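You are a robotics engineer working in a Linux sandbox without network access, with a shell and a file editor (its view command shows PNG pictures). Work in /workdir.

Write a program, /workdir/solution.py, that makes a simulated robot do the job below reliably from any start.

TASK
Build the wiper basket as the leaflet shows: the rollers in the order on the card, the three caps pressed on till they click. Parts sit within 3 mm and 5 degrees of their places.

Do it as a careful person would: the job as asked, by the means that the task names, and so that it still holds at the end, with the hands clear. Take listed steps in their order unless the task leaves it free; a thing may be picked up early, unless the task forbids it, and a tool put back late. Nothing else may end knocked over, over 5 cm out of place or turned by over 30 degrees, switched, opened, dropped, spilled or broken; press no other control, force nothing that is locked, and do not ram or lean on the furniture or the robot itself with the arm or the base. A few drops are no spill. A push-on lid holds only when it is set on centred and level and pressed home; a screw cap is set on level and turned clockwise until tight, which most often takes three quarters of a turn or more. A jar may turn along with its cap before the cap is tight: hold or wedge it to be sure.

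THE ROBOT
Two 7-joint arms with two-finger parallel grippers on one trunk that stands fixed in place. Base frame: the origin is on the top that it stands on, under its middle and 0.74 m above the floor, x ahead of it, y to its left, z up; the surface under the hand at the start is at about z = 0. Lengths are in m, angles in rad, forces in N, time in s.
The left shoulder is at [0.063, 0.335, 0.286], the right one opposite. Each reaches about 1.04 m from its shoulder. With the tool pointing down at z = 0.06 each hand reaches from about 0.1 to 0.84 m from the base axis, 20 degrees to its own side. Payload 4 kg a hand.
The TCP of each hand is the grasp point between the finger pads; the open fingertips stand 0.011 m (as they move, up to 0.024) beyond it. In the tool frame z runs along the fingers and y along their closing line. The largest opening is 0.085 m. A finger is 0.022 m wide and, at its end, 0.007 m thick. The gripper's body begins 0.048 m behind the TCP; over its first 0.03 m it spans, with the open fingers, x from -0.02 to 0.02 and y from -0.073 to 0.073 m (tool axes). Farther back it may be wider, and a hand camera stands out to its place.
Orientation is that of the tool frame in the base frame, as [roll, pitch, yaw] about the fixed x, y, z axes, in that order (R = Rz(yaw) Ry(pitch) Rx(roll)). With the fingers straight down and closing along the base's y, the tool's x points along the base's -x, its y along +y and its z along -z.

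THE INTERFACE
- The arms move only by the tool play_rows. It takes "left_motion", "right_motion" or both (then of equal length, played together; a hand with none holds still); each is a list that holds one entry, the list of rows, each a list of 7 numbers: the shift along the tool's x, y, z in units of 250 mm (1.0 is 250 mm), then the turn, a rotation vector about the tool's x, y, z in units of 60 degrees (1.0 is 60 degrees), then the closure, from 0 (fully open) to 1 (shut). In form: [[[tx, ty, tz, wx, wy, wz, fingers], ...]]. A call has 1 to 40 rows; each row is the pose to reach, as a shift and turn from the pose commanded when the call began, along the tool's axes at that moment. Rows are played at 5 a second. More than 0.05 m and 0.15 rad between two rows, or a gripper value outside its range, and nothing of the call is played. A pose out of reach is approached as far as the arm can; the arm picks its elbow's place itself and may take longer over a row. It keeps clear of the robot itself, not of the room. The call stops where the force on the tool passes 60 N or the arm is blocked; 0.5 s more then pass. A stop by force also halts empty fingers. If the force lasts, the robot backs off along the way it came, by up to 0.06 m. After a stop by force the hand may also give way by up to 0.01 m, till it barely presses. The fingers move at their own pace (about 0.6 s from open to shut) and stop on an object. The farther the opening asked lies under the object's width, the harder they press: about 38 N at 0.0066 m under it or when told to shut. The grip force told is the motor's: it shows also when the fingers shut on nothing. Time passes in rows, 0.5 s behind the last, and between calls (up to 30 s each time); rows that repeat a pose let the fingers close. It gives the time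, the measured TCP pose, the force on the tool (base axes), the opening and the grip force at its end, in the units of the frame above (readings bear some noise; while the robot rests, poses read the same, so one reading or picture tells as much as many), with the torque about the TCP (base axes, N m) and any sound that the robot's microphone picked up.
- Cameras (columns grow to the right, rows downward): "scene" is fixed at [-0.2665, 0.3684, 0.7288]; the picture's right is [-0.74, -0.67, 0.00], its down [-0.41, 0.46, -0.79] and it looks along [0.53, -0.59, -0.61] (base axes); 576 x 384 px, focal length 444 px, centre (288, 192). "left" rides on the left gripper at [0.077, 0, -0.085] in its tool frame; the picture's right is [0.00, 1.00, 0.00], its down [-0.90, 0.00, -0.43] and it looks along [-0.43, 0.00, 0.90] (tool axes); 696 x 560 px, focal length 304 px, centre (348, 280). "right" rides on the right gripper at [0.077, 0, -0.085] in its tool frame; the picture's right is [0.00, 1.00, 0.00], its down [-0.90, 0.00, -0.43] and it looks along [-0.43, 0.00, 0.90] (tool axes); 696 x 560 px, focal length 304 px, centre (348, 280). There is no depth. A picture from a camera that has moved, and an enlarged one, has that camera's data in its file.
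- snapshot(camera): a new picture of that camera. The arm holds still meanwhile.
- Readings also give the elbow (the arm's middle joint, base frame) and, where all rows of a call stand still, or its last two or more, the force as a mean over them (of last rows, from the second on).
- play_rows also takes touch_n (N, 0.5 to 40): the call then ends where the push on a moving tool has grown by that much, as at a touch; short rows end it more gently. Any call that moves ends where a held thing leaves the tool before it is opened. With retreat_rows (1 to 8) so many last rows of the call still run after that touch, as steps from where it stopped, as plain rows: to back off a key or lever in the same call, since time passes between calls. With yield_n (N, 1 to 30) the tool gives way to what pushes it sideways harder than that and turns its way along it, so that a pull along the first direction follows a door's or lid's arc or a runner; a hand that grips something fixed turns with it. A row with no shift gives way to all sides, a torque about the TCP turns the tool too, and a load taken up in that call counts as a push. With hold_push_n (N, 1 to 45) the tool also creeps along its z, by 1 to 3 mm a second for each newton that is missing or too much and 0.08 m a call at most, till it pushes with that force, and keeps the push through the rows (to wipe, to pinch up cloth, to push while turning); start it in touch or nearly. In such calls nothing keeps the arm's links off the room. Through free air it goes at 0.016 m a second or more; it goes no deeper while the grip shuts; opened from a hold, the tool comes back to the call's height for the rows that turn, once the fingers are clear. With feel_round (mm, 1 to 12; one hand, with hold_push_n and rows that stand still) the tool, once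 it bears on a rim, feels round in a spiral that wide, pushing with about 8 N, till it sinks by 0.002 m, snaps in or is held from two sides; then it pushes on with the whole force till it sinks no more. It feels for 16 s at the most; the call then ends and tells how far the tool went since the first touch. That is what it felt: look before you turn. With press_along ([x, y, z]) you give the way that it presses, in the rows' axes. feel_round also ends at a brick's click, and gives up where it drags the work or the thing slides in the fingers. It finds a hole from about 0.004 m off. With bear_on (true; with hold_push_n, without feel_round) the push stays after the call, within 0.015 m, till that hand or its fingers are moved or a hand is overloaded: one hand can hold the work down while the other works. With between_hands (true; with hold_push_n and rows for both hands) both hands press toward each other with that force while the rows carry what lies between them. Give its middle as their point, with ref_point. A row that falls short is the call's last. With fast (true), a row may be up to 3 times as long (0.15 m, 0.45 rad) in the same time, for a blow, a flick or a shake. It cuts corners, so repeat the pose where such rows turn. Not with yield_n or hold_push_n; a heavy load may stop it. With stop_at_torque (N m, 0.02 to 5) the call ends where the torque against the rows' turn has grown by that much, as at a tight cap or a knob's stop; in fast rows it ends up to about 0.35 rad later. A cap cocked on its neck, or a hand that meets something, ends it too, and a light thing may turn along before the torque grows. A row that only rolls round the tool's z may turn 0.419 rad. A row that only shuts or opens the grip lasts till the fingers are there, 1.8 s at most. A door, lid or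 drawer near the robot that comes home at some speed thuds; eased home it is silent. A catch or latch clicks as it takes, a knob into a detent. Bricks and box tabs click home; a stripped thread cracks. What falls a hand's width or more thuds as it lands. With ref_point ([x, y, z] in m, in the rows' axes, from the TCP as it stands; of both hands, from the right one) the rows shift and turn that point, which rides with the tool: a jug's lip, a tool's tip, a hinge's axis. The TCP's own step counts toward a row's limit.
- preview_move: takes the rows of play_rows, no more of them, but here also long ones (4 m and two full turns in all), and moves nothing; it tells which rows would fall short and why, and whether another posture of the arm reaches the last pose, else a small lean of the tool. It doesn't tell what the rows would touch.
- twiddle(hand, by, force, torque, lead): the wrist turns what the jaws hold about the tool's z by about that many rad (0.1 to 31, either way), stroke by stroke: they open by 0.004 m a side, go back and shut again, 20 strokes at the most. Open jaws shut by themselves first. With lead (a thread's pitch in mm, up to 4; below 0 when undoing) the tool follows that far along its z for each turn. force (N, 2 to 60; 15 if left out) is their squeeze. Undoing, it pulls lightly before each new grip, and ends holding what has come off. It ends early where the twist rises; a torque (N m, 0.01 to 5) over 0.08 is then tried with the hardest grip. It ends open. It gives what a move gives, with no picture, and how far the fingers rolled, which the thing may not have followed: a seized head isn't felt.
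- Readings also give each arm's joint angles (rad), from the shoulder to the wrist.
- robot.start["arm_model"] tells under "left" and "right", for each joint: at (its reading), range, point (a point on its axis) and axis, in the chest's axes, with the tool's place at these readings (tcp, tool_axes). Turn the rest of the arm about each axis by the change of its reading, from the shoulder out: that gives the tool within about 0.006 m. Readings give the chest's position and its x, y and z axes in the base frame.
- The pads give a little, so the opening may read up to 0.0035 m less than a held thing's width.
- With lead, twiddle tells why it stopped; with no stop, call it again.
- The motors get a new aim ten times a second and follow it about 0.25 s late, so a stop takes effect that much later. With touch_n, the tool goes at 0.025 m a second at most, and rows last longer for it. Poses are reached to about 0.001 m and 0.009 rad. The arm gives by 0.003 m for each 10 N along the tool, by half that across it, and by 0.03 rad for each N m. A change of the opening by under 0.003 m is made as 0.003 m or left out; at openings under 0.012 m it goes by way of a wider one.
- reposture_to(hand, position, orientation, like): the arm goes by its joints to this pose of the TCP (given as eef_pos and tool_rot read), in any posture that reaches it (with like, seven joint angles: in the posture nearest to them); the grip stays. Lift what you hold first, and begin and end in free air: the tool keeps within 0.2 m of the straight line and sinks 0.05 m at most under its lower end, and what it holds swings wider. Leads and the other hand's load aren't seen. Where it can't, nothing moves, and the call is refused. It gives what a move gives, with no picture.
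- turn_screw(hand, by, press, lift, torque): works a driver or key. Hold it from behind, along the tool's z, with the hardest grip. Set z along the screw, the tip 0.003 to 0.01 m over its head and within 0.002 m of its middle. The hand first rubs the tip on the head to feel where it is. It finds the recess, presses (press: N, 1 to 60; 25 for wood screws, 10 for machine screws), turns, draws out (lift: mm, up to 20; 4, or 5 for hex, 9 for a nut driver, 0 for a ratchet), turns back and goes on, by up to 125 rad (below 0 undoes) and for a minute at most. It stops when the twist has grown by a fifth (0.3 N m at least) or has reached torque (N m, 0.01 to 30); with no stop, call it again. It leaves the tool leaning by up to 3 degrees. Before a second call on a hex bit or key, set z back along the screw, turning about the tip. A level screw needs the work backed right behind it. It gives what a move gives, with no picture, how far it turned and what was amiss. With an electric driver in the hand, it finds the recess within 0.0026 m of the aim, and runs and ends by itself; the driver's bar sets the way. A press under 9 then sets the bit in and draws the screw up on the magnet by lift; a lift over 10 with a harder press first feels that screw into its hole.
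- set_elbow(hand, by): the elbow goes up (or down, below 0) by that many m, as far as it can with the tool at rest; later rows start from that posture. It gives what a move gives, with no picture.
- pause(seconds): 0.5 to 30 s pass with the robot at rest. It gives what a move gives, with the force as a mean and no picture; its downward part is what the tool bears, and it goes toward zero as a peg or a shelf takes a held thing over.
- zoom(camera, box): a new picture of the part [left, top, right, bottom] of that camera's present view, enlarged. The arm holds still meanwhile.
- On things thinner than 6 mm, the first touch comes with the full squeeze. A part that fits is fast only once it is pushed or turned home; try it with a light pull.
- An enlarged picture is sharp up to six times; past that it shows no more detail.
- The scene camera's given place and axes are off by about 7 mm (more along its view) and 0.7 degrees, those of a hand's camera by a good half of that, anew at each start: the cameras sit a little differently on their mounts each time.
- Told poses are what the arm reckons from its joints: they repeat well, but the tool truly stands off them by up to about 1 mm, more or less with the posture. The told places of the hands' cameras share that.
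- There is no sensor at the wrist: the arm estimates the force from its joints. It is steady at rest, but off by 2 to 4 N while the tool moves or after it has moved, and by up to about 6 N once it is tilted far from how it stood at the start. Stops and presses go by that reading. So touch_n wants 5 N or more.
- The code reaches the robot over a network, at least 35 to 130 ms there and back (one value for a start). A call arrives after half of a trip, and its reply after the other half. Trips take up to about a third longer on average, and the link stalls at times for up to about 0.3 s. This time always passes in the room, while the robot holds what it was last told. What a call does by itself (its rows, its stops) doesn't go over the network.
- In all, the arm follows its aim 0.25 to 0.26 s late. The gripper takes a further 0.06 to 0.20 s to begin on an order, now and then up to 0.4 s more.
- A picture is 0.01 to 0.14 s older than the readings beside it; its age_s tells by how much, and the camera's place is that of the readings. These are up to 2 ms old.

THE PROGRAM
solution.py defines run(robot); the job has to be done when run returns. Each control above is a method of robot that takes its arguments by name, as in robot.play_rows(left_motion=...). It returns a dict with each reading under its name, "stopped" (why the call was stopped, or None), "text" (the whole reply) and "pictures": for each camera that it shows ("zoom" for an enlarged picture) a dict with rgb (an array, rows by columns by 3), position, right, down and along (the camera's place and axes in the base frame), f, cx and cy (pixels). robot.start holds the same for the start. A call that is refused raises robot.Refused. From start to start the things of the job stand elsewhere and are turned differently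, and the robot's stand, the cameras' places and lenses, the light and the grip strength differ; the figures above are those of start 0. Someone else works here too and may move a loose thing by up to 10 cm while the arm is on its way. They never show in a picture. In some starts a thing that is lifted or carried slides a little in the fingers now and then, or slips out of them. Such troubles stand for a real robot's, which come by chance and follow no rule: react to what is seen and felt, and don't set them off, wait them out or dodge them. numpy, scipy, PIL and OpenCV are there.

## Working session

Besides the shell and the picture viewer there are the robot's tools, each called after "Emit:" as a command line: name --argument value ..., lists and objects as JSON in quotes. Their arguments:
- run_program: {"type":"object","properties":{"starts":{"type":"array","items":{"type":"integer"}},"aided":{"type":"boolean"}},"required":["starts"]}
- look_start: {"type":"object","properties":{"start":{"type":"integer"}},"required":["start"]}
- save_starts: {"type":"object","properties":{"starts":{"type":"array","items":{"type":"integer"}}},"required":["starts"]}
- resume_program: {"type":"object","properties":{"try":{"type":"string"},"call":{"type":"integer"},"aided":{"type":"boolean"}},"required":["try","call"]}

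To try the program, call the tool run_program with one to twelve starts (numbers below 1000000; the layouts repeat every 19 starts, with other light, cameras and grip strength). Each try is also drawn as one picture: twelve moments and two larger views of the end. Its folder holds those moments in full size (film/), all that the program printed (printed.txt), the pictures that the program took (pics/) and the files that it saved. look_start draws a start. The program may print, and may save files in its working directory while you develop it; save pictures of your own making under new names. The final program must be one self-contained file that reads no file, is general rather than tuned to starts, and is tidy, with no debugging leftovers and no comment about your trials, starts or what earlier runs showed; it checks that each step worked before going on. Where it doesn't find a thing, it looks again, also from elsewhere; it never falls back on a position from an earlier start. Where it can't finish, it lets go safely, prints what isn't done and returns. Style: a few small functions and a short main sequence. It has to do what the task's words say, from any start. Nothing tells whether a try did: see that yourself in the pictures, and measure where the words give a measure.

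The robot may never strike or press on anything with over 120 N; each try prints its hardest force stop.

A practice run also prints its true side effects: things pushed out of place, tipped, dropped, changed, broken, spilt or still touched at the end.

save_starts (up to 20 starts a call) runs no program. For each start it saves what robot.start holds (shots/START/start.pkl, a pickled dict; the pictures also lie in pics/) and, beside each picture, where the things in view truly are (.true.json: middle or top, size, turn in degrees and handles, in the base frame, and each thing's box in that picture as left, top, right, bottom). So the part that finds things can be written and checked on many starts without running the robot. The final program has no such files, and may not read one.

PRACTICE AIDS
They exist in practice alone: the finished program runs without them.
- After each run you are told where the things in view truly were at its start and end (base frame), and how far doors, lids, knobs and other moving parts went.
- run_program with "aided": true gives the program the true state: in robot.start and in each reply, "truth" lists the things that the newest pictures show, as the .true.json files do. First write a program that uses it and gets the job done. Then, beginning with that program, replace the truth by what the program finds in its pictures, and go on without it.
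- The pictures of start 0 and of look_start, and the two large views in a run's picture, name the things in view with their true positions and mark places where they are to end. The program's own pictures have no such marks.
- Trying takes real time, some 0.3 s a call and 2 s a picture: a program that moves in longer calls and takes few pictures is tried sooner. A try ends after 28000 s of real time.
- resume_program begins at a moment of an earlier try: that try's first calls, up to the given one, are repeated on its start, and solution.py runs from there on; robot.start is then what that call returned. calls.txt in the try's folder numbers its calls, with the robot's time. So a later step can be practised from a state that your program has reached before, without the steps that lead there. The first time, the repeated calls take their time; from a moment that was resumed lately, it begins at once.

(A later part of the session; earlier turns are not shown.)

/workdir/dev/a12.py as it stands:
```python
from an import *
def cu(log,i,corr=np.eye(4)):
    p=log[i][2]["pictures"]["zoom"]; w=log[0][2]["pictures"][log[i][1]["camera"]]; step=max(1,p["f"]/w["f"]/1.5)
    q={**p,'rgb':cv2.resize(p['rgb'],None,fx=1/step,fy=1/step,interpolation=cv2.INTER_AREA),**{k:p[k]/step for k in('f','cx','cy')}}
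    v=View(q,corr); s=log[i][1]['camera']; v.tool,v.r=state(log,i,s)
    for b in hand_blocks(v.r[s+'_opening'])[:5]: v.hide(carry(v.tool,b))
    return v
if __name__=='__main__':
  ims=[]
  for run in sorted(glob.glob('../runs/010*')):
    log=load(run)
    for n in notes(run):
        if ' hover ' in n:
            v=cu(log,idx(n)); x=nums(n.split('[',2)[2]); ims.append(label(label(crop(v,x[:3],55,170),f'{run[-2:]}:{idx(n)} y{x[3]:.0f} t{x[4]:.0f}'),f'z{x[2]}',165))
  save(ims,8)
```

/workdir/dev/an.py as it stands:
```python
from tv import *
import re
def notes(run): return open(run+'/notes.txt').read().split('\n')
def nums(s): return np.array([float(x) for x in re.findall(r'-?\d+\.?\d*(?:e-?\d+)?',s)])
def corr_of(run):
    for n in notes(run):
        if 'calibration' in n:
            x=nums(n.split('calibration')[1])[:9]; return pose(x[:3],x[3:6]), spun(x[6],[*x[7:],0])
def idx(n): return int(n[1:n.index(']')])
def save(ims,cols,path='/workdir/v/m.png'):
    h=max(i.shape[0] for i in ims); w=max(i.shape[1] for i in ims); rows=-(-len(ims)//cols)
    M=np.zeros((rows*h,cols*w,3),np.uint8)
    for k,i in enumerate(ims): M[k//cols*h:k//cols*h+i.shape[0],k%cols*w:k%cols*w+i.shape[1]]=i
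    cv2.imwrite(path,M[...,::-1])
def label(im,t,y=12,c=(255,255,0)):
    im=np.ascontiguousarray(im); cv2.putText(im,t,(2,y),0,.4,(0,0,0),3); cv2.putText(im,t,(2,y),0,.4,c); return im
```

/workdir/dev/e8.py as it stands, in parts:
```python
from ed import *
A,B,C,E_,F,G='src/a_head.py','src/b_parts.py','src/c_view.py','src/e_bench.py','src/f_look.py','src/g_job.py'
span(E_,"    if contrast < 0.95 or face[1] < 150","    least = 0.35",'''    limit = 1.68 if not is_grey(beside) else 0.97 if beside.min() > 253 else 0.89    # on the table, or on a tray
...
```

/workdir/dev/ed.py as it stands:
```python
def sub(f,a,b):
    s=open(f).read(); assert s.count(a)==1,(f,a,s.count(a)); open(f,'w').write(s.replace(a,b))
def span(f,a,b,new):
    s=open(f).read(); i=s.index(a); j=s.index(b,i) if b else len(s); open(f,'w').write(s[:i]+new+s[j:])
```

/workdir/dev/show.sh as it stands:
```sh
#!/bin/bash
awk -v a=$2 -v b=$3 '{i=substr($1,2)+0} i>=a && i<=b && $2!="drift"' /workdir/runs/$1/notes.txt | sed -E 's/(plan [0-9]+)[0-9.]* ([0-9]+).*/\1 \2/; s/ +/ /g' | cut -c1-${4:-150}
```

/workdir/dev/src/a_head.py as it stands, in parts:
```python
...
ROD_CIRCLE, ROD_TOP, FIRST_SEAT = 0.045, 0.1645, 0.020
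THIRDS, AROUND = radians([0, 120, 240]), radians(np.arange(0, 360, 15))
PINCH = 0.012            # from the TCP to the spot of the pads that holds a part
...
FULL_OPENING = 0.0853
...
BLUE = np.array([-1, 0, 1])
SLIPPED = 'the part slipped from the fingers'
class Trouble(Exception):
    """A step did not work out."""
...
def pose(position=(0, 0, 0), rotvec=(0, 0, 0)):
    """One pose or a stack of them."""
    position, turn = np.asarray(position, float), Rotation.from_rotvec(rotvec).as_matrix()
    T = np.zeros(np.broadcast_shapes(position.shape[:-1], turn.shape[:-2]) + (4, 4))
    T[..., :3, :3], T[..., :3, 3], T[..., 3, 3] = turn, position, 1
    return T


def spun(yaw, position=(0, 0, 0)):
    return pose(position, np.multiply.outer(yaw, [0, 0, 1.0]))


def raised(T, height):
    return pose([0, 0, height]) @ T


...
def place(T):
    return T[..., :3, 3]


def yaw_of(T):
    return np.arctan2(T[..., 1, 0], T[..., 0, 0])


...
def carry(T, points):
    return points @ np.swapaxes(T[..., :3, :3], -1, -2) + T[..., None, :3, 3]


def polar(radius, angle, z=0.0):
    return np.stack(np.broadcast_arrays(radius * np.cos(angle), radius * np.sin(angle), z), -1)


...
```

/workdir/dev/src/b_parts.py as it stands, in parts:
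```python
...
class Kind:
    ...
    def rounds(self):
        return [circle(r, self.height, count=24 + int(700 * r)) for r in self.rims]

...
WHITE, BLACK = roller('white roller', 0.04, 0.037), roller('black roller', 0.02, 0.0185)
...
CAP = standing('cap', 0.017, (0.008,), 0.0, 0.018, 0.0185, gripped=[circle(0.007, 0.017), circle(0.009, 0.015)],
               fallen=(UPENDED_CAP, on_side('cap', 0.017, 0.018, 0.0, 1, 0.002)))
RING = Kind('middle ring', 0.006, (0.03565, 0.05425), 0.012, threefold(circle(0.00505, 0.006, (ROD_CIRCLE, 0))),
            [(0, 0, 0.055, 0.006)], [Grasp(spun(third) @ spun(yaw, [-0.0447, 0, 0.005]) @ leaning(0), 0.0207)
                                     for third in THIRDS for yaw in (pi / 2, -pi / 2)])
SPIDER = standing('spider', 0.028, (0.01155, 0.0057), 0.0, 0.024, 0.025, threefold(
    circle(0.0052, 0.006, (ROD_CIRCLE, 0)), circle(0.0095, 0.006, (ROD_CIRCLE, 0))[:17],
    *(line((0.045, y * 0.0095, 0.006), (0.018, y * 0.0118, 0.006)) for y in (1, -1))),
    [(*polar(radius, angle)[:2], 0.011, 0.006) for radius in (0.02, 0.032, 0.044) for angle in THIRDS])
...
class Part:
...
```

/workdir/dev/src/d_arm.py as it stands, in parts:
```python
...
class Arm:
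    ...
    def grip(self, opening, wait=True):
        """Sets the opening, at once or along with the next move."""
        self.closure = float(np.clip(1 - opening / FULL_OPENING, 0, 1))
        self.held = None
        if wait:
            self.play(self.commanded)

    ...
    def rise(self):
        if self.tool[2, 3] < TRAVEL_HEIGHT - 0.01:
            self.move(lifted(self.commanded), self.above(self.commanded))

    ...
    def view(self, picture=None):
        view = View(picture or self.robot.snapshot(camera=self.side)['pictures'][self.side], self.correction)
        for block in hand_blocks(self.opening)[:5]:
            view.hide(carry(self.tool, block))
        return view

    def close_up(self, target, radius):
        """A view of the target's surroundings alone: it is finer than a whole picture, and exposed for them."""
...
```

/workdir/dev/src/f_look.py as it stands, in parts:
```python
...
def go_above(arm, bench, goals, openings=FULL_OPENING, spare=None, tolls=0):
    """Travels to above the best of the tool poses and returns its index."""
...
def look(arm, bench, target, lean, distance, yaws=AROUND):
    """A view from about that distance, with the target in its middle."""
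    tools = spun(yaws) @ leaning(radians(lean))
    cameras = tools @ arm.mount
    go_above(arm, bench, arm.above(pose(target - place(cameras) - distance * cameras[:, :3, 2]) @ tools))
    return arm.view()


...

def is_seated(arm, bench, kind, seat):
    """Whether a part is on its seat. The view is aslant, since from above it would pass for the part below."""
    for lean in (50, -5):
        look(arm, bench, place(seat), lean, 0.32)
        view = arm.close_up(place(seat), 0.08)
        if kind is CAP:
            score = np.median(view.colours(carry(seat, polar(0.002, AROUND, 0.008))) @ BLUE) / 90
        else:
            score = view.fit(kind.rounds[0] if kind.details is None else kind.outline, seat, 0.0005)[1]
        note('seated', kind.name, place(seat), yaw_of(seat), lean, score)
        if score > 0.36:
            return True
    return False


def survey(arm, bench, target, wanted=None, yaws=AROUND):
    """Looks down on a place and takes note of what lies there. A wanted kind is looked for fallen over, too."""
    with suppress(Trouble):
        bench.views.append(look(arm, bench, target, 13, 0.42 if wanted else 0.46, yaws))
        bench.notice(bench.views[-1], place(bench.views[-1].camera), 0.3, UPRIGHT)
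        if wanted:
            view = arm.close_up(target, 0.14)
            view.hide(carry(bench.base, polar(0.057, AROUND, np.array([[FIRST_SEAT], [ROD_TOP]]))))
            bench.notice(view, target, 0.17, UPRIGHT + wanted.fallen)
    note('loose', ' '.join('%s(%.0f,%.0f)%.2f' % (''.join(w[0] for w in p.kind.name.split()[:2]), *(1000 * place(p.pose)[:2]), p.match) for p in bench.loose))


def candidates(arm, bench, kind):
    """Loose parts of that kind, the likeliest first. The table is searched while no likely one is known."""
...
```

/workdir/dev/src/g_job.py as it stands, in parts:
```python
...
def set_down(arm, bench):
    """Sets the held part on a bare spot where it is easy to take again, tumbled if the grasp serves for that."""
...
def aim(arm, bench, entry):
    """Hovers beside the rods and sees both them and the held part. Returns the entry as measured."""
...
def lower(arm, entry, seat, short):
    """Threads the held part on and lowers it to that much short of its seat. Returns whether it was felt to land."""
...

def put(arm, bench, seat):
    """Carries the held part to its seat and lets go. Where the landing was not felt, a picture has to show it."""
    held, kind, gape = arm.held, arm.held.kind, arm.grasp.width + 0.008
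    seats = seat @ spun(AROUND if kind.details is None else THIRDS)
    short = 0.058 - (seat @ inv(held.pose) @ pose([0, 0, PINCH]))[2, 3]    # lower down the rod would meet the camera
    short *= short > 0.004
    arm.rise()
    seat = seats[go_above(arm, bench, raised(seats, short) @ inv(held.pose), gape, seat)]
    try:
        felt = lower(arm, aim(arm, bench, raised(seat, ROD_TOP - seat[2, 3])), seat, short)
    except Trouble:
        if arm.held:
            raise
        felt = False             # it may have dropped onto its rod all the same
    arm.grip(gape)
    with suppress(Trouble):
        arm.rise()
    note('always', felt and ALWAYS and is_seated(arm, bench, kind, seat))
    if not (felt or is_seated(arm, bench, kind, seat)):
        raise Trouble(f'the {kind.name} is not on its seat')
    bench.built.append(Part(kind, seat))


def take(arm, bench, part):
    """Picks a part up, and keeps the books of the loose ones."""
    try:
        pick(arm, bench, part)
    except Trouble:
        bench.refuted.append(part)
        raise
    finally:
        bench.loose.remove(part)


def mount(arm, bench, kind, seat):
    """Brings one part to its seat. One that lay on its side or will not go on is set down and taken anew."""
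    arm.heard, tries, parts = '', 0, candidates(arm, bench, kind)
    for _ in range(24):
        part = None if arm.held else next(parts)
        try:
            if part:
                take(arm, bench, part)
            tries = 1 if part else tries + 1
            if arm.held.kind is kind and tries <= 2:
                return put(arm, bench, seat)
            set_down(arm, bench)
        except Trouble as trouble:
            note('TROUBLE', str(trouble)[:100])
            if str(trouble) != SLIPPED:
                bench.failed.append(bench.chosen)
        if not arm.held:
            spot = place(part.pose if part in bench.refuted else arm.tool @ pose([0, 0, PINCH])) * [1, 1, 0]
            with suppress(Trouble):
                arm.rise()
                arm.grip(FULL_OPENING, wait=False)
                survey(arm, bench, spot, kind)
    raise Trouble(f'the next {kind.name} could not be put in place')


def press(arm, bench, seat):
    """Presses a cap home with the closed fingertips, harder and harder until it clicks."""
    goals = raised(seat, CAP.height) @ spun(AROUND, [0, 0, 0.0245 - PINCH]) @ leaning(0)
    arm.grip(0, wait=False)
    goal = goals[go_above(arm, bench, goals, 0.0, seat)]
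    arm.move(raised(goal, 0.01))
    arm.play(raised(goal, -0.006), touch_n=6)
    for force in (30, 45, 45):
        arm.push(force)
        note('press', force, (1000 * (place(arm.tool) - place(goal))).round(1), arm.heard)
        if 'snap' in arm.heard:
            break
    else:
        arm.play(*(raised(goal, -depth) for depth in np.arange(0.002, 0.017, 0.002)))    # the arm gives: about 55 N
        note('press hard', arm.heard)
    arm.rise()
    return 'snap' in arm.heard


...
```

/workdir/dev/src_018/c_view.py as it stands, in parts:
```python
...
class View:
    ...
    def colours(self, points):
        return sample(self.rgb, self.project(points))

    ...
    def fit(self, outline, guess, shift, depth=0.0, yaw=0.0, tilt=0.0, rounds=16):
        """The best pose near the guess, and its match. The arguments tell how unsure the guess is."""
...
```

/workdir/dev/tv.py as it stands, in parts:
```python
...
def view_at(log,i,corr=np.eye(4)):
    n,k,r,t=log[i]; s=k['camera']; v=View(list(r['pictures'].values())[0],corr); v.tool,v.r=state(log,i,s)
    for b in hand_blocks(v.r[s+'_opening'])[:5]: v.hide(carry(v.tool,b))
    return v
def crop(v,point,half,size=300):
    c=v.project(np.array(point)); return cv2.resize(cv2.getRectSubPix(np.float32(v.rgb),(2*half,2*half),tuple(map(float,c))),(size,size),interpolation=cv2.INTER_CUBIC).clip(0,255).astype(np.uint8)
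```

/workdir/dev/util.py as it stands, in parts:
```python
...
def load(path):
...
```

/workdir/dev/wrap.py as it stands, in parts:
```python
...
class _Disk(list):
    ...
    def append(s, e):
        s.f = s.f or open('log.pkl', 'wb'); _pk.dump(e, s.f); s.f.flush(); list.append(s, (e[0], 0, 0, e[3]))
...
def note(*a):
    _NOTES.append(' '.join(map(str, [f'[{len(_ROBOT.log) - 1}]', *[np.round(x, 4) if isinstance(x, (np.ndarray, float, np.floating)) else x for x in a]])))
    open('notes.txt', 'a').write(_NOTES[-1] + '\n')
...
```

Emit:
run_program --starts '[232,233,234,235,236,237,238,239]'

```text
start 232: the program ran to its end; ended at 815 s after 470 calls; force stops 0; side effects: none; picture: runs/022_start232/film.png
truly, at the start (base frame, m): short black roller middle [0.229, -0.292, 0.014], turned -91.0 degrees; long white roller middle [0.179, 0.149, 0.024], turned -85.0 degrees; long white roller middle [0.179, 0.093, 0.024], turned -85.0 degrees; short black roller middle [0.224, -0.348, 0.014], turned -91.0 degrees; long white roller middle [0.188, 0.034, 0.024], turned -85.0 degrees; short black roller middle [0.227, -0.407, 0.014], turned -91.0 degrees; long white roller middle [0.233, 0.152, 0.024], turned -85.0 degrees; short black roller middle [0.283, -0.295, 0.014], turned -91.0 degrees; short black roller middle [0.286, -0.353, 0.014], turned -91.0 degrees; long white roller middle [0.241, 0.094, 0.024], turned -85.0 degrees; long white roller middle [0.243, 0.038, 0.024], turned -85.0 degrees; short black roller middle [0.281, -0.409, 0.014], turned -91.0 degrees; middle ring middle [0.383, 0.096, 0.015], turned -94.0 degrees; drive spider middle [0.395, -0.294, 0.014], turned -84.0 degrees; blue retaining cap middle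 [0.356, -0.523, 0.009], turned -32.0 degrees; blue retaining cap middle [0.521, -0.514, 0.009], turned -106.0 degrees
truly, at the end (base frame, m): short black roller middle [0.355, -0.12, 0.07], turned -45.0 degrees; long white roller middle [0.287, -0.159, 0.126], turned -130.0 degrees; long white roller middle [0.288, -0.081, 0.106], turned 96.0 degrees; short black roller middle [0.288, -0.159, 0.096], turned -77.0 degrees; long white roller middle [0.287, -0.159, 0.04], turned -115.0 degrees; short black roller middle [0.355, -0.12, 0.136], turned -45.0 degrees; long white roller middle [0.355, -0.12, 0.106], turned -110.0 degrees; short black roller middle [0.288, -0.081, 0.03], turned -10.0 degrees; short black roller middle [0.287, -0.159, 0.07], turned -77.0 degrees; long white roller middle [0.288, -0.081, 0.06], turned 59.0 degrees; long white roller middle [0.356, -0.12, 0.04], turned -131.0 degrees; short black roller middle [0.287, -0.081, 0.136], turned -21.0 degrees; middle ring middle [0.31, -0.12, 0.083], turned 150.0 degrees; drive spider middle [0.322, -0.12, 0.16], turned -90.0 degrees; blue retaining cap middle [0.287, -0.159, 0.162], turned 172.0 degrees; blue retaining cap middle [0.288, -0.081, 0.163], turned 148.0 degrees
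done True injected 4 set down 0 troubles 2 MB 300

start 233: the program ran to its end; ended at 776 s after 462 calls; force stops 0; side effects: none; picture: runs/022_start233/film.png
truly, at the start (base frame, m): short black roller middle [0.168, 0.078, 0.014], turned -85.0 degrees; long white roller middle [0.277, 0.56, 0.024], turned -98.0 degrees; long white roller middle [0.265, 0.505, 0.024], turned -98.0 degrees; short black roller middle [0.168, 0.022, 0.014], turned -85.0 degrees; long white roller middle [0.261, 0.446, 0.024], turned -98.0 degrees; short black roller middle [0.177, -0.037, 0.014], turned -85.0 degrees; long white roller middle [0.33, 0.551, 0.024], turned -98.0 degrees; short black roller middle [0.222, 0.081, 0.014], turned -85.0 degrees; short black roller middle [0.23, 0.023, 0.014], turned -85.0 degrees; long white roller middle [0.326, 0.493, 0.024], turned -98.0 degrees; long white roller middle [0.315, 0.438, 0.024], turned -98.0 degrees; short black roller middle [0.232, -0.033, 0.014], turned -85.0 degrees; middle ring middle [0.45, 0.446, 0.015], turned -86.0 degrees; drive spider middle [0.385, -0.006, 0.014], turned -75.0 degrees; blue retaining cap middle [0.431, -0.108, 0.009], turned 89.0 degrees; blue retaining cap middle [0.468, -0.078, 0.009], turned -94.0 degrees
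truly, at the end (base frame, m): long white roller middle [0.337, 0.191, 0.126], turned -157.0 degrees; long white roller middle [0.337, 0.269, 0.106], turned -111.0 degrees; short black roller middle [0.338, 0.191, 0.096], turned -132.0 degrees; long white roller middle [0.338, 0.19, 0.04], turned -128.0 degrees; short black roller middle [0.406, 0.23, 0.136], turned -11.0 degrees; long white roller middle [0.405, 0.23, 0.106], turned -111.0 degrees; short black roller middle [0.337, 0.269, 0.03], turned -60.0 degrees; short black roller middle [0.338, 0.191, 0.07], turned 170.0 degrees; long white roller middle [0.337, 0.27, 0.06], turned -39.0 degrees; short black roller middle [0.337, 0.27, 0.136], turned -12.0 degrees; middle ring middle [0.36, 0.23, 0.083], turned 150.0 degrees; drive spider middle [0.371, 0.23, 0.16], turned -90.0 degrees; blue retaining cap middle [0.405, 0.23, 0.162], turned 172.0 degrees; blue retaining cap middle [0.337, 0.269, 0.162], turned -20.0 degrees; blue retaining cap middle [0.337, 0.191, 0.162], turned 22.0 degrees
done True injected 5 set down 0 troubles 2 MB 302

start 234: the program ran to its end; ended at 902 s after 506 calls; force stops 0; side effects: none; picture: runs/022_start234/film.png
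truly, at the start (base frame, m): short black roller middle [0.117, 0.151, 0.014], turned -50.0 degrees; long white roller middle [0.235, 0.5, 0.024], turned -93.0 degrees; long white roller middle [0.229, 0.444, 0.024], turned -93.0 degrees; short black roller middle [0.149, 0.105, 0.014], turned -50.0 degrees; long white roller middle [0.23, 0.385, 0.024], turned -93.0 degrees; short black roller middle [0.19, 0.063, 0.014], turned -50.0 degrees; long white roller middle [0.289, 0.496, 0.024], turned -93.0 degrees; short black roller middle [0.159, 0.185, 0.014], turned -50.0 degrees; short black roller middle [0.199, 0.142, 0.014], turned -50.0 degrees; long white roller middle [0.29, 0.437, 0.024], turned -93.0 degrees; long white roller middle [0.284, 0.382, 0.024], turned -93.0 degrees; short black roller middle [0.233, 0.097, 0.014], turned -50.0 degrees; middle ring middle [0.417, 0.43, 0.015], turned -104.0 degrees; drive spider middle [0.369, -0.006, 0.014], turned -77.0 degrees; blue retaining cap middle [0.455, 0.244, 0.009], turned -109.0 degrees; blue retaining cap middle [0.275, -0.191, 0.009], turned -143.0 degrees
truly, at the end (base frame, m): short black roller middle [0.406, 0.23, 0.136], turned -95.0 degrees; long white roller middle [0.404, 0.23, 0.106], turned -102.0 degrees; long white roller middle [0.338, 0.191, 0.126], turned -178.0 degrees; short black roller middle [0.338, 0.269, 0.136], turned -67.0 degrees; long white roller middle [0.338, 0.192, 0.04], turned -150.0 degrees; short black roller middle [0.338, 0.191, 0.096], turned -97.0 degrees; long white roller middle [0.338, 0.269, 0.106], turned -103.0 degrees; short black roller middle [0.338, 0.191, 0.07], turned -51.0 degrees; long white roller middle [0.337, 0.269, 0.06], turned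 -38.0 degrees; middle ring middle [0.36, 0.23, 0.083], turned 150.0 degrees; drive spider middle [0.372, 0.23, 0.16], turned -90.0 degrees; blue retaining cap middle [0.337, 0.269, 0.162], turned -18.0 degrees; blue retaining cap middle [0.337, 0.191, 0.162], turned -133.0 degrees; blue retaining cap middle [0.405, 0.23, 0.162], turned 64.0 degrees; collector drive middle [0.356, -0.63, 0.062], turned -90.0 degrees
done True injected 1 set down 3 troubles 2 MB 299

start 235: the program ran to its end; ended at 764 s after 447 calls; force stops 0; side effects: none; picture: runs/022_start235/film.png
truly, at the start (base frame, m): short black roller middle [0.231, -0.287, 0.014], turned -90.0 degrees; long white roller middle [0.226, 0.17, 0.024], turned -119.0 degrees; long white roller middle [0.196, 0.123, 0.024], turned -119.0 degrees; short black roller middle [0.227, -0.343, 0.014], turned -90.0 degrees; long white roller middle [0.171, 0.07, 0.024], turned -119.0 degrees; short black roller middle [0.231, -0.402, 0.014], turned -90.0 degrees; long white roller middle [0.273, 0.143, 0.024], turned -119.0 degrees; short black roller middle [0.285, -0.288, 0.014], turned -90.0 degrees; short black roller middle [0.289, -0.347, 0.014], turned -90.0 degrees; long white roller middle [0.248, 0.09, 0.024], turned -119.0 degrees; long white roller middle [0.218, 0.043, 0.024], turned -119.0 degrees; short black roller middle [0.285, -0.403, 0.014], turned -90.0 degrees; middle ring middle [0.405, 0.097, 0.015], turned -92.0 degrees; drive spider middle [0.399, -0.273, 0.014], turned -83.0 degrees; blue retaining cap middle [0.192, -0.13, 0.009], turned -120.0 degrees; blue retaining cap middle [0.323, -0.569, 0.009], turned -44.0 degrees
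truly, at the end (base frame, m): short black roller middle [0.356, -0.12, 0.07], turned -94.0 degrees; long white roller middle [0.287, -0.159, 0.126], turned -149.0 degrees; long white roller middle [0.355, -0.12, 0.106], turned -128.0 degrees; short black roller middle [0.287, -0.158, 0.096], turned -76.0 degrees; long white roller middle [0.288, -0.081, 0.06], turned 61.0 degrees; short black roller middle [0.356, -0.12, 0.136], turned -59.0 degrees; long white roller middle [0.288, -0.081, 0.106], turned 31.0 degrees; short black roller middle [0.288, -0.081, 0.03], turned -49.0 degrees; short black roller middle [0.287, -0.159, 0.07], turned -102.0 degrees; long white roller middle [0.287, -0.159, 0.04], turned -150.0 degrees; long white roller middle [0.356, -0.12, 0.04], turned -147.0 degrees; short black roller middle [0.288, -0.081, 0.136], turned -61.0 degrees; middle ring middle [0.31, -0.12, 0.083], turned 150.0 degrees; drive spider middle [0.322, -0.12, 0.16], turned -90.0 degrees; blue retaining cap middle [0.287, -0.081, 0.162], turned -104.0 degrees; blue retaining cap middle [0.287, -0.159, 0.162], turned -29.0 degrees
done True injected 3 set down 0 troubles 1 MB 298

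start 236: the program ran to its end; ended at 797 s after 471 calls; force stops 0; side effects: none; picture: runs/022_start236/film.png
truly, at the start (base frame, m): short black roller middle [0.236, 0.28, 0.014], turned -92.0 degrees; long white roller middle [0.143, 0.75, 0.024], turned -69.0 degrees; long white roller middle [0.159, 0.696, 0.024], turned -69.0 degrees; short black roller middle [0.23, 0.224, 0.014], turned -92.0 degrees; long white roller middle [0.184, 0.643, 0.024], turned -69.0 degrees; short black roller middle [0.232, 0.165, 0.014], turned -92.0 degrees; long white roller middle [0.194, 0.768, 0.024], turned -69.0 degrees; short black roller middle [0.29, 0.277, 0.014], turned -92.0 degrees; short black roller middle [0.291, 0.218, 0.014], turned -92.0 degrees; long white roller middle [0.218, 0.715, 0.024], turned -69.0 degrees; long white roller middle [0.236, 0.662, 0.024], turned -69.0 degrees; short black roller middle [0.287, 0.162, 0.014], turned -92.0 degrees; middle ring middle [0.393, 0.701, 0.015], turned -96.0 degrees; drive spider middle [0.409, 0.313, 0.014], turned -87.0 degrees; blue retaining cap middle [0.385, 0.078, 0.009], turned -139.0 degrees; blue retaining cap middle [0.072, 0.174, 0.009], turned 139.0 degrees
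truly, at the end (base frame, m): short black roller middle [0.355, 0.479, 0.07], turned -62.0 degrees; long white roller middle [0.288, 0.441, 0.126], turned -144.0 degrees; long white roller middle [0.287, 0.518, 0.106], turned -68.0 degrees; short black roller middle [0.288, 0.441, 0.096], turned -46.0 degrees; long white roller middle [0.288, 0.44, 0.04], turned -82.0 degrees; short black roller middle [0.356, 0.48, 0.136], turned -47.0 degrees; long white roller middle [0.355, 0.48, 0.106], turned -175.0 degrees; short black roller middle [0.287, 0.519, 0.03], turned -35.0 degrees; short black roller middle [0.287, 0.44, 0.07], turned -137.0 degrees; long white roller middle [0.287, 0.519, 0.06], turned 17.0 degrees; long white roller middle [0.356, 0.48, 0.04], turned -98.0 degrees; short black roller middle [0.287, 0.519, 0.136], turned -32.0 degrees; middle ring middle [0.31, 0.48, 0.083], turned 150.0 degrees; drive spider middle [0.321, 0.48, 0.16], turned -91.0 degrees; blue retaining cap middle [0.287, 0.441, 0.162], turned -139.0 degrees; blue retaining cap middle [0.355, 0.48, 0.162], turned -71.0 degrees
done True injected 5 set down 1 troubles 2 MB 302

start 237: the program ran to its end; ended at 754 s after 429 calls; force stops 0; side effects: none; picture: runs/022_start237/film.png
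truly, at the start (base frame, m): short black roller middle [0.25, -0.19, 0.014], turned -116.0 degrees; long white roller middle [0.198, 0.135, 0.024], turned -111.0 degrees; long white roller middle [0.173, 0.084, 0.024], turned -111.0 degrees; short black roller middle [0.222, -0.239, 0.014], turned -116.0 degrees; long white roller middle [0.156, 0.028, 0.024], turned -111.0 degrees; short black roller middle [0.2, -0.293, 0.014], turned -116.0 degrees; long white roller middle [0.248, 0.114, 0.024], turned -111.0 degrees; short black roller middle [0.298, -0.215, 0.014], turned -116.0 degrees; short black roller middle [0.276, -0.269, 0.014], turned -116.0 degrees; long white roller middle [0.23, 0.058, 0.024], turned -111.0 degrees; long white roller middle [0.206, 0.007, 0.024], turned -111.0 degrees; short black roller middle [0.249, -0.318, 0.014], turned -116.0 degrees; middle ring middle [0.429, 0.133, 0.015], turned -54.0 degrees; drive spider middle [0.424, -0.246, 0.014], turned 78.0 degrees; blue retaining cap middle [0.314, -0.486, 0.009], turned -140.0 degrees; blue retaining cap middle [0.427, -0.437, 0.009], turned 140.0 degrees
truly, at the end (base frame, m): short black roller middle [0.405, -0.071, 0.07], turned -145.0 degrees; long white roller middle [0.338, -0.11, 0.126], turned -156.0 degrees; long white roller middle [0.405, -0.07, 0.106], turned 158.0 degrees; short black roller middle [0.338, -0.109, 0.096], turned -56.0 degrees; long white roller middle [0.338, -0.031, 0.106], turned 70.0 degrees; short black roller middle [0.406, -0.07, 0.136], turned -117.0 degrees; long white roller middle [0.337, -0.031, 0.06], turned -6.0 degrees; short black roller middle [0.338, -0.031, 0.03], turned -3.0 degrees; short black roller middle [0.337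, -0.11, 0.07], turned -128.0 degrees; long white roller middle [0.337, -0.109, 0.04], turned -142.0 degrees; short black roller middle [0.338, -0.031, 0.136], turned -131.0 degrees; middle ring middle [0.36, -0.07, 0.083], turned -90.0 degrees; drive spider middle [0.354, -0.08, 0.16], turned 150.0 degrees; blue retaining cap middle [0.337, -0.109, 0.162], turned -65.0 degrees; blue retaining cap middle [0.405, -0.07, 0.162], turned -161.0 degrees; blue retaining cap middle [0.337, -0.031, 0.162], turned 153.0 degrees
done True injected 1 set down 0 troubles 0 MB 301

start 238: the program ran to its end; ended at 909 s after 463 calls; force stops 0; side effects: none; picture: runs/022_start238/film.png
truly, at the start (base frame, m): short black roller middle [0.219, 0.268, 0.014], turned -92.0 degrees; long white roller middle [0.133, 0.756, 0.024], turned -66.0 degrees; long white roller middle [0.152, 0.703, 0.024], turned -66.0 degrees; short black roller middle [0.213, 0.212, 0.014], turned -92.0 degrees; long white roller middle [0.179, 0.651, 0.024], turned -66.0 degrees; short black roller middle [0.215, 0.153, 0.014], turned -92.0 degrees; long white roller middle [0.183, 0.777, 0.024], turned -66.0 degrees; short black roller middle [0.273, 0.265, 0.014], turned -92.0 degrees; short black roller middle [0.275, 0.206, 0.014], turned -92.0 degrees; long white roller middle [0.21, 0.725, 0.024], turned -66.0 degrees; long white roller middle [0.229, 0.673, 0.024], turned -66.0 degrees; short black roller middle [0.27, 0.15, 0.014], turned -92.0 degrees; middle ring middle [0.389, 0.646, 0.015], turned -99.0 degrees; drive spider middle [0.127, 0.45, 0.014], turned 83.0 degrees; blue retaining cap middle [0.454, 0.094, 0.009], turned 81.0 degrees; blue retaining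 cap middle [0.347, 0.334, 0.009], turned 24.0 degrees
truly, at the end (base frame, m): long white roller middle [0.356, 0.48, 0.04], turned -81.0 degrees; blue retaining cap middle [0.454, 0.094, 0.009], turned 81.0 degrees; blue retaining cap middle [0.347, 0.334, 0.009], turned 24.0 degrees; blue retaining cap middle [0.056, 0.258, 0.009], turned -49.0 degrees; roller tray middle [0.181, 0.714, 0.006], turned -66.0 degrees
Not done: no further spider is to be found. Only the first 13 of the 17 parts are on the base.
done False injected 3 set down 1 troubles 3 MB 294

start 239: the program ran to its end; ended at 767 s after 445 calls; force stops 0; side effects: none; picture: runs/022_start239/film.png
truly, at the start (base frame, m): short black roller middle [0.239, 0.308, 0.014], turned -92.0 degrees; long white roller middle [0.188, 0.739, 0.024], turned -76.0 degrees; long white roller middle [0.197, 0.683, 0.024], turned -76.0 degrees; short black roller middle [0.232, 0.252, 0.014], turned -92.0 degrees; long white roller middle [0.215, 0.627, 0.024], turned -76.0 degrees; short black roller middle [0.234, 0.193, 0.014], turned -92.0 degrees; long white roller middle [0.24, 0.75, 0.024], turned -76.0 degrees; short black roller middle [0.293, 0.304, 0.014], turned -92.0 degrees; short black roller middle [0.294, 0.245, 0.014], turned -92.0 degrees; long white roller middle [0.258, 0.694, 0.024], turned -76.0 degrees; long white roller middle [0.268, 0.639, 0.024], turned -76.0 degrees; short black roller middle [0.288, 0.19, 0.014], turned -92.0 degrees; middle ring middle [0.402, 0.66, 0.015], turned -95.0 degrees; drive spider middle [0.407, 0.284, 0.014], turned -81.0 degrees; blue retaining cap middle [0.069, 0.409, 0.009], turned -34.0 degrees; blue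 retaining cap middle [0.436, 0.447, 0.009], turned 38.0 degrees
truly, at the end (base frame, m): short black roller middle [0.355, 0.48, 0.07], turned -80.0 degrees; long white roller middle [0.287, 0.441, 0.126], turned 177.0 degrees; long white roller middle [0.287, 0.519, 0.106], turned -73.0 degrees; short black roller middle [0.287, 0.44, 0.096], turned -47.0 degrees; long white roller middle [0.287, 0.44, 0.04], turned -91.0 degrees; short black roller middle [0.356, 0.48, 0.136], turned -61.0 degrees; long white roller middle [0.355, 0.48, 0.106], turned -180.0 degrees; short black roller middle [0.287, 0.519, 0.03], turned -37.0 degrees; short black roller middle [0.287, 0.441, 0.07], turned -138.0 degrees; long white roller middle [0.287, 0.519, 0.06], turned 15.0 degrees; long white roller middle [0.355, 0.48, 0.04], turned -105.0 degrees; short black roller middle [0.287, 0.518, 0.136], turned -33.0 degrees; middle ring middle [0.31, 0.48, 0.083], turned 150.0 degrees; drive spider middle [0.321, 0.48, 0.16], turned -90.0 degrees; blue retaining cap middle [0.355, 0.48, 0.162], turned -107.0 degrees; blue retaining cap middle [0.287, 0.441, 0.162], turned 34.0 degrees
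done True injected 4 set down 0 troubles 1 MB 300
```

```bash
cd /workdir/dev; for r in ../runs/022_*; do echo == ${r##*start}; grep "TROUBLE\|INJECTED\|left the tool\|set down" $r/notes.txt | sed -E 's/ +/ /g; s/\(left hand\)|\(right hand\)|; the commanded.*//g' | cut -c1-90; done
```

```text
== 232
[113] INJECTED [0.282, -0.0755, 0.1817] 0.008
[114] EVENT play_rows 235.5 the held thing left the tool
[290] INJECTED [0.3612, -0.1259, 0.1615] 0.0227
[291] EVENT play_rows 538.1 the held thing left the tool
[345] TROUBLE the fingers missed the cap
[365] INJECTED [0.2911, -0.0864, 0.1891] 0.0176
[366] EVENT play_rows 658.8 the held thing left the tool
[368] TROUBLE the cap did not go down to its seat
[375] INJECTED [0.2849, -0.0765, 0.1964] 0.0
[376] EVENT play_rows 683.4 the held thing left the tool
== 233
[72] INJECTED [0.4071, 0.2218, 0.1674] 0.0079
[73] EVENT play_rows 161.8 the held thing left the tool
[222] INJECTED [0.4062, 0.2369, 0.2055] 0.0
[223] EVENT play_rows 414.6 the held thing left the tool
[330] INJECTED [0.3645, 0.2345, 0.1942] 0.0236
[331] EVENT play_rows 588.3 the held thing left the tool
[384] INJECTED [0.4016, 0.2237, 0.1901] 0.0176
[385] EVENT play_rows 677.2 the held thing left the tool
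[387] TROUBLE the cap did not go down to its seat
[423] INJECTED [0.3406, 0.1968, 0.1892] 0.0176
[424] EVENT play_rows 739.5 the held thing left the tool
[426] TROUBLE the cap did not go down to its seat
== 234
[193] EVENT play_rows 369.4 thud stopped in row 6 : the held thing left the tool
[194] TROUBLE the part slipped from the fingers
[320] set down True [0.3529 0.5934 0.026 ] [0.0006 0.0006 0.0056]
[432] EVENT play_rows 760.4 thud stopped in row 5 : the held thing left the tool
[433] TROUBLE the part slipped from the fingers
[448] set down True [0.3529 0.0249 0.026 ] [0.0005 0. 0. ]
[465] set down True [0.4361 0.0218 0.026 ] [-0.0001 0.0001 0.0007]
[485] INJECTED [0.3407, 0.1975, 0.1819] 0.0181
[486] EVENT play_rows 875.7 the held thing left the tool
== 235
[125] TROUBLE the fingers missed the black roller
[164] INJECTED [0.2928, -0.1638, 0.1421] 0.008
[165] EVENT play_rows 321.4 the held thing left the tool
[230] INJECTED [0.3614, -0.1255, 0.2037] 0.0
[231] EVENT play_rows 444.2 the held thing left the tool
[354] INJECTED [0.2839, -0.0753, 0.1819] 0.0177
[355] EVENT play_rows 624.2 the held thing left the tool
== 236
[49] INJECTED [0.2892, 0.526, 0.1684] 0.008
[50] EVENT play_rows 115.7 the held thing left the tool
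[117] INJECTED [0.287, 0.5268, 0.1651] 0.008
[118] EVENT play_rows 235.3 the held thing left the tool
[181] INJECTED [0.3325, 0.5175, 0.1255] 0.0
[182] EVENT play_rows 351.9 the held thing left the tool
[325] INJECTED [0.3133, 0.4861, 0.1863] 0.0236
[326] EVENT play_rows 573.1 the held thing left the tool
[347] INJECTED [0.2914, 0.5122, 0.1912] 0.0175
[348] EVENT play_rows 613.4 the held thing left the tool
[350] TROUBLE the cap did not go down to its seat
[355] TROUBLE the cap sits badly in the fingers
[362] set down False [0.3027 0.7999 0.0281] [-0.0001 -0.001 0.0097]
== 237
[163] INJECTED [0.3417, -0.1131, 0.1835] 0.008
[164] EVENT play_rows 333.6 the held thing left the tool
== 238
[49] INJECTED [0.2893, 0.5262, 0.178] 0.008
[50] EVENT play_rows 121.5 the held thing left the tool
[95] EVENT play_rows 192.6 thud stopped in row 1 : the held thing left the tool
[196] EVENT play_rows 375.0 thud stopped in row 6 : the held thing left the tool
[197] TROUBLE the part slipped from the fingers
[317] set down True [0.2773 0.836 0.026 ] [-0.0004 -0.0004 0.0124]
[337] INJECTED [0.2845, 0.4489, 0.2085] 0.0
[338] EVENT play_rows 630.7 the held thing left the tool
[359] INJECTED [0.3021, 0.4843, 0.1949] 0.0235
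[360] EVENT play_rows 663.1 the held thing left the tool
[362] TROUBLE the spider did not go down to its seat
[364] EVENT play_rows 672.4 stopped in row 3 : the held thing left the tool
[365] TROUBLE the part slipped from the fingers
== 239
[134] INJECTED [0.357, 0.4873, 0.1769] 0.0079
[135] EVENT play_rows 274.8 the held thing left the tool
[198] INJECTED [0.2838, 0.5253, 0.1626] 0.0079
[199] EVENT play_rows 387.0 the held thing left the tool
[303] INJECTED [0.2858, 0.4486, 0.164] 0.0235
[304] EVENT play_rows 559.0 the held thing left the tool
[306] TROUBLE the white roller did not go down to its seat
[381] INJECTED [0.3634, 0.4798, 0.1849] 0.018
[382] EVENT play_rows 679.0 the held thing left the tool
```

```bash
cd /workdir/dev; cat > t.py <<'E'
from an import *
import collections
G=collections.defaultdict(list)
for run in sorted(glob.glob('../runs/022*')):
    for n in notes(run):
        if ' seated ' in n:
            name=n.split('seated ')[1].split(' [')[0]; x=nums(n.split('[',2)[2]); G[name,round(1000*x[2]),x[4]].append(x[5])
            if x[5]<.42: print(run[-3:],n)
for k in sorted(G): print(k,len(G[k]),np.round(np.sort(G[k])[[0,-1]],2))
E
python3 t.py
```

```text
232 [230] seated white roller [ 0.3544 -0.1205  0.086 ] -0.5201 50 0.3213
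232 [443] seated cap [ 0.2871 -0.1597  0.152 ] 1.3125 50 0.0889
235 [56] seated black roller [ 0.2878 -0.0805  0.02  ] 0.785 50 0.4185
235 [171] seated black roller [ 0.2877 -0.1585  0.06  ] -0.0004 50 0.3831
235 [424] seated cap [ 0.2877 -0.1585  0.152 ] 0.2614 50 0.0667
236 [57] seated black roller [0.2874 0.5189 0.02  ] 0.7814 50 0.4093
237 [61] seated black roller [ 0.3371 -0.0299  0.02  ] 1.8325 50 0.4041
237 [170] seated black roller [ 0.3371 -0.1079  0.06  ] -0.2618 50 0.4047
('black roller', 20, np.float64(50.0)) 8 [0.4 0.5]
('black roller', 60, np.float64(50.0)) 16 [0.38 0.56]
('black roller', 86, np.float64(50.0)) 8 [0.47 0.57]
('black roller', 126, np.float64(50.0)) 16 [0.45 0.65]
('cap', 152, np.float64(-5.0)) 2 [1.21 1.23]
('cap', 152, np.float64(50.0)) 21 [0.07 1.34]
('middle ring', 80, np.float64(50.0)) 8 [0.64 0.67]
('spider', 146, np.float64(50.0)) 7 [0.63 0.75]
('white roller', 20, np.float64(50.0)) 16 [0.48 0.59]
('white roller', 40, np.float64(50.0)) 8 [0.54 0.64]
('white roller', 86, np.float64(-5.0)) 1 [0.7 0.7]
('white roller', 86, np.float64(50.0)) 16 [0.32 0.69]
('white roller', 106, np.float64(50.0)) 8 [0.5  0.69]
```

```bash
cd /workdir/dev; cat > t.py <<'E'
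from a12 import *
import collections
K={'white roller':WHITE,'black roller':BLACK,'cap':CAP,'spider':SPIDER,'middle ring':RING}
G=collections.defaultdict(list); ims=[]
def score(v,kind,T):
    if kind is CAP: return np.median(v.colours(carry(T, polar(0.002, AROUND, 0.008))) @ BLUE) / 90
    return v.fit(kind.rounds[0] if kind.details is None else kind.outline, T, 0.0005)[1]
for run in sorted(glob.glob('../runs/022*')):
    N=notes(run); log=load(run); corr,base=corr_of(run); S=[]
    for n in N:
        if ' seated ' in n:
            name=n.split('seated ')[1].split(' [')[0]; x=nums(n.split('[',2)[2]); S.append((name,spun(x[3],x[:3]),idx(n),x[5]))
    for k,(name,T,i,sc) in enumerate(S):
        v=cu(log,i,corr)
        if sc<.41: ims.append(label(crop(v,place(T)+[0,0,.02],70,220),'%s:%d %s %.2f'%(run[-3:],i,name[:5],sc)))
        for n2,T2,_,_ in S[k+1:]:
            d=norm(place(T2)[:2]-place(T)[:2]); top=T[2,3]+(K[name].height if name!='spider' else .006)
            if (abs(T2[2,3]-top)<.001 and (d<.002 or 'roller' not in name or 'roller' not in n2 and n2!='cap')) or (k==0 and abs(T2[2,3]-.02)<.001): G[n2,round(1000*T2[2,3])].append(score(v,K[n2],T2))
for k in sorted(G): print(k,len(G[k]),np.round(np.sort(G[k])[-4:],2))
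log=load('../runs/022_start238'); corr,base=corr_of('../runs/022_start238')
for i in [i for i in range(355,385) if log[i][0]=='snapshot'][:6]:
    v=view_at(log,i,corr); ims.append(label(crop(v,place(base)+[0,0,.14],110,220),'238:%d'%i))
save(ims,6)
E
python3 t.py; ./show.sh 022_start238 355 368 140 | grep -v plan
```

```text
('black roller', 60) 16 [0.17 0.17 0.17 0.2 ]
('black roller', 86) 8 [0.06 0.1  0.12 0.12]
('black roller', 126) 17 [0.05 0.06 0.08 0.11]
('cap', 152) 23 [0.07 0.07 0.07 0.09]
('middle ring', 80) 24 [0.24 0.25 0.25 0.29]
('spider', 146) 21 [0.18 0.19 0.19 0.2 ]
('white roller', 20) 16 [0.27 0.28 0.29 0.4 ]
('white roller', 40) 8 [-0.04 -0.02  0.01  0.04]
('white roller', 86) 17 [0.   0.01 0.04 0.07]
('white roller', 106) 8 [-0.    0.01  0.05  0.08]
[358] aim 0.7486 [-1. 0.3 -0.2] [ 0.4 -0.1 0.1] base [-0.81 0.17] 0.024 fits 0.7486 0.7489
[359] INJECTED [0.3021, 0.4843, 0.1949] 0.0235
[360] EVENT play_rows 663.1 the held thing left the tool
[360] lowered [-0.5 0.8 14.4] -0.0 True
[361] EVENT play_rows 669.0 stopped in row 1 (left hand): it sank and bears again, or is held from two sides; the commanded pose
[361] felt [-1.9 1.6 15. ]
[362] lowered [-2.1 2.1 14.2] -0.0 True
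[362] TROUBLE the spider did not go down to its seat
[364] EVENT play_rows 672.4 stopped in row 3 (left hand): the held thing left the tool; the commanded pose is now the measured o
[365] TROUBLE the part slipped from the fingers
```

View /workdir/v/m.png

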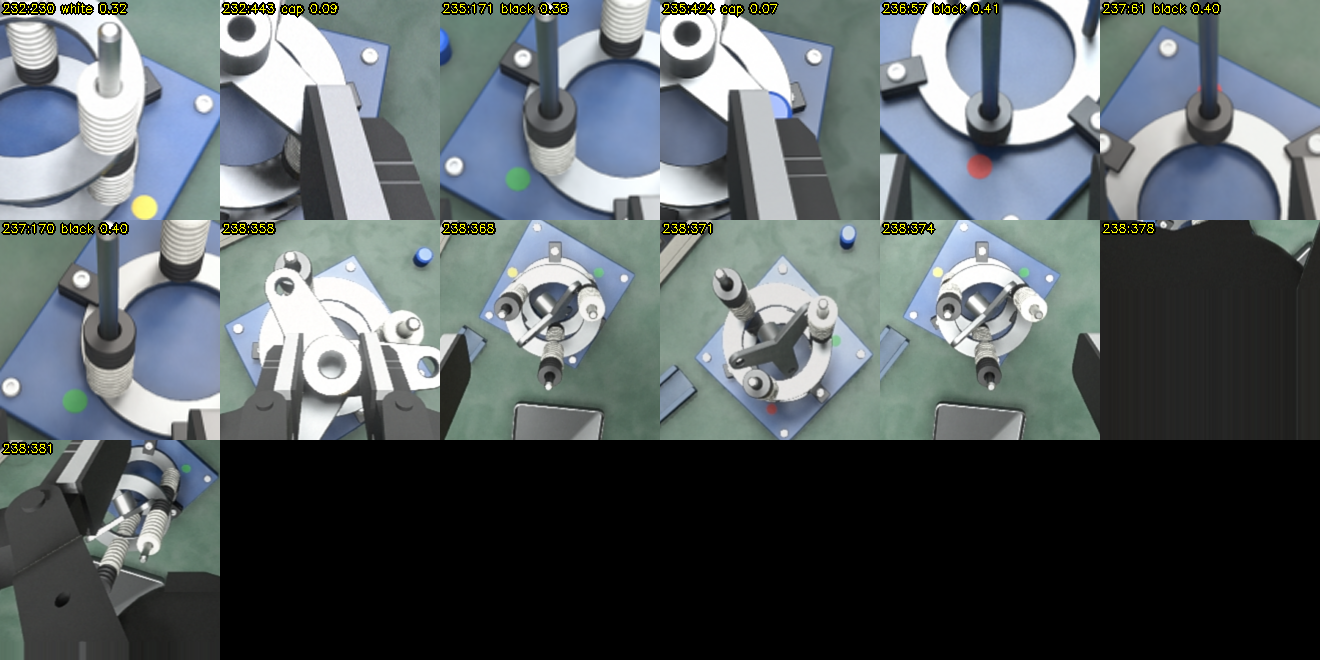

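```bash
cd /workdir/dev; cat > t.py <<'E'
from ed import *
f='src/f_look.py'
span(f,"def is_seated(","def survey(",'''def shows_seated(view, kind, seat):
    if kind is CAP:
        return np.median(view.colours(carry(seat, polar(0.002, AROUND, 0.008))) @ BLUE) > 30
    outline, least = (kind.rounds[0], 0.31) if kind.details is None else (kind.outline, 0.45)
    note('seated', kind.name, place(seat), yaw_of(seat), 0, view.fit(outline, seat, 0.0005)[1])
    return view.fit(outline, seat, 0.0005)[1] > least


def is_seated(arm, bench, kind, seat):
    """Whether a part is on its seat. The views are aslant, since from above the part below would pass for it."""
    for lean in (50, -5):
        with suppress(Trouble):
            look(arm, bench, place(seat), lean, 0.32)
            if shows_seated(arm.close_up(place(seat), 0.08), kind, seat):
                return True
    return False


''')
f='src/g_job.py'
span(f,"def put(","def take(",'''def put(arm, bench, seat):
    """Carries the held part to its seat and lets go. Returns whether it was felt to land."""
    held, gape = arm.held, arm.grasp.width + 0.008
    seats = seat @ spun(AROUND if held.kind.details is None else THIRDS)
    short = 0.058 - (seat @ inv(held.pose) @ pose([0, 0, PINCH]))[2, 3]    # lower down the rod would meet the camera
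    short *= short > 0.004
    arm.rise()
    seat = seats[go_above(arm, bench, raised(seats, short) @ inv(held.pose), gape, seat)]
    entry = aim(arm, bench, raised(seat, ROD_TOP - seat[2, 3]))
    felt = lower(arm, entry, seat, short)
    arm.grip(gape)
    arm.rise()
    return felt


''')
span(f,"def mount(","def press(",'''def find_again(arm, bench, kind, seat, spot):
    """Looks for a part whose last known place is that spot. Returns whether it is on its seat."""
    with suppress(Trouble):
        arm.rise()
    arm.grip(FULL_OPENING, wait=False)
    if norm(spot - place(bench.base)) < 0.08 and is_seated(arm, bench, kind, seat):
        return True
    survey(arm, bench, spot, kind)
    return False


def mount(arm, bench, kind, seat):
    """Brings one part to its seat. One that lay on its side or will not go on is set down and taken anew."""
    arm.heard, tries, parts = '', 0, candidates(arm, bench, kind)
    for _ in range(24):
        part = None if arm.held else next(parts)
        try:
            if part:
                take(arm, bench, part)
            tries = 1 if part else tries + 1
            if arm.held.kind is not kind or tries > 2:
                set_down(arm, bench)
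            elif put(arm, bench, seat):
                return
        except Trouble as trouble:
            note('TROUBLE', str(trouble)[:100])
            if str(trouble) != SLIPPED:
                bench.failed.append(bench.chosen)
        spot = place(part.pose if part in bench.refuted else arm.tool @ pose([0, 0, PINCH])) * [1, 1, 0]
        if not arm.held and find_again(arm, bench, kind, seat, spot):
            return
    raise Trouble(f'the next {kind.name} could not be put in place')


''')
sub(f,"        mount(arm, bench, kind, seat)\n","        mount(arm, bench, kind, seat)\n        bench.built.append(Part(kind, seat))\n")
E
python3 t.py; grep -n "def rise" -A4 src/d_arm.py; grep -n "def above" -A7 src/d_arm.py; grep -h "shot\|seated" ../runs/022*/notes.txt | wc -l
```

```text
145:    def rise(self):
146-        if self.tool[2, 3] < TRAVEL_HEIGHT - 0.01:
147-            self.move(lifted(self.commanded), self.above(self.commanded))
148-
149-    def travel(self, posture):
138:    def above(self, T):
139-        """The pose at travel height over T, moved off the arm's own column."""
140-        out = (place(T) - self.chain.foot) * [1, 1, 0]
141-        shift = out * np.maximum(0, 0.25 / norm(out, axis=-1, keepdims=True) - 1)
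142-        shift[..., 2] = np.maximum(0, TRAVEL_HEIGHT - T[..., 2, 3])
143-        return pose(shift) @ T
144-
145-    def rise(self):
135
```

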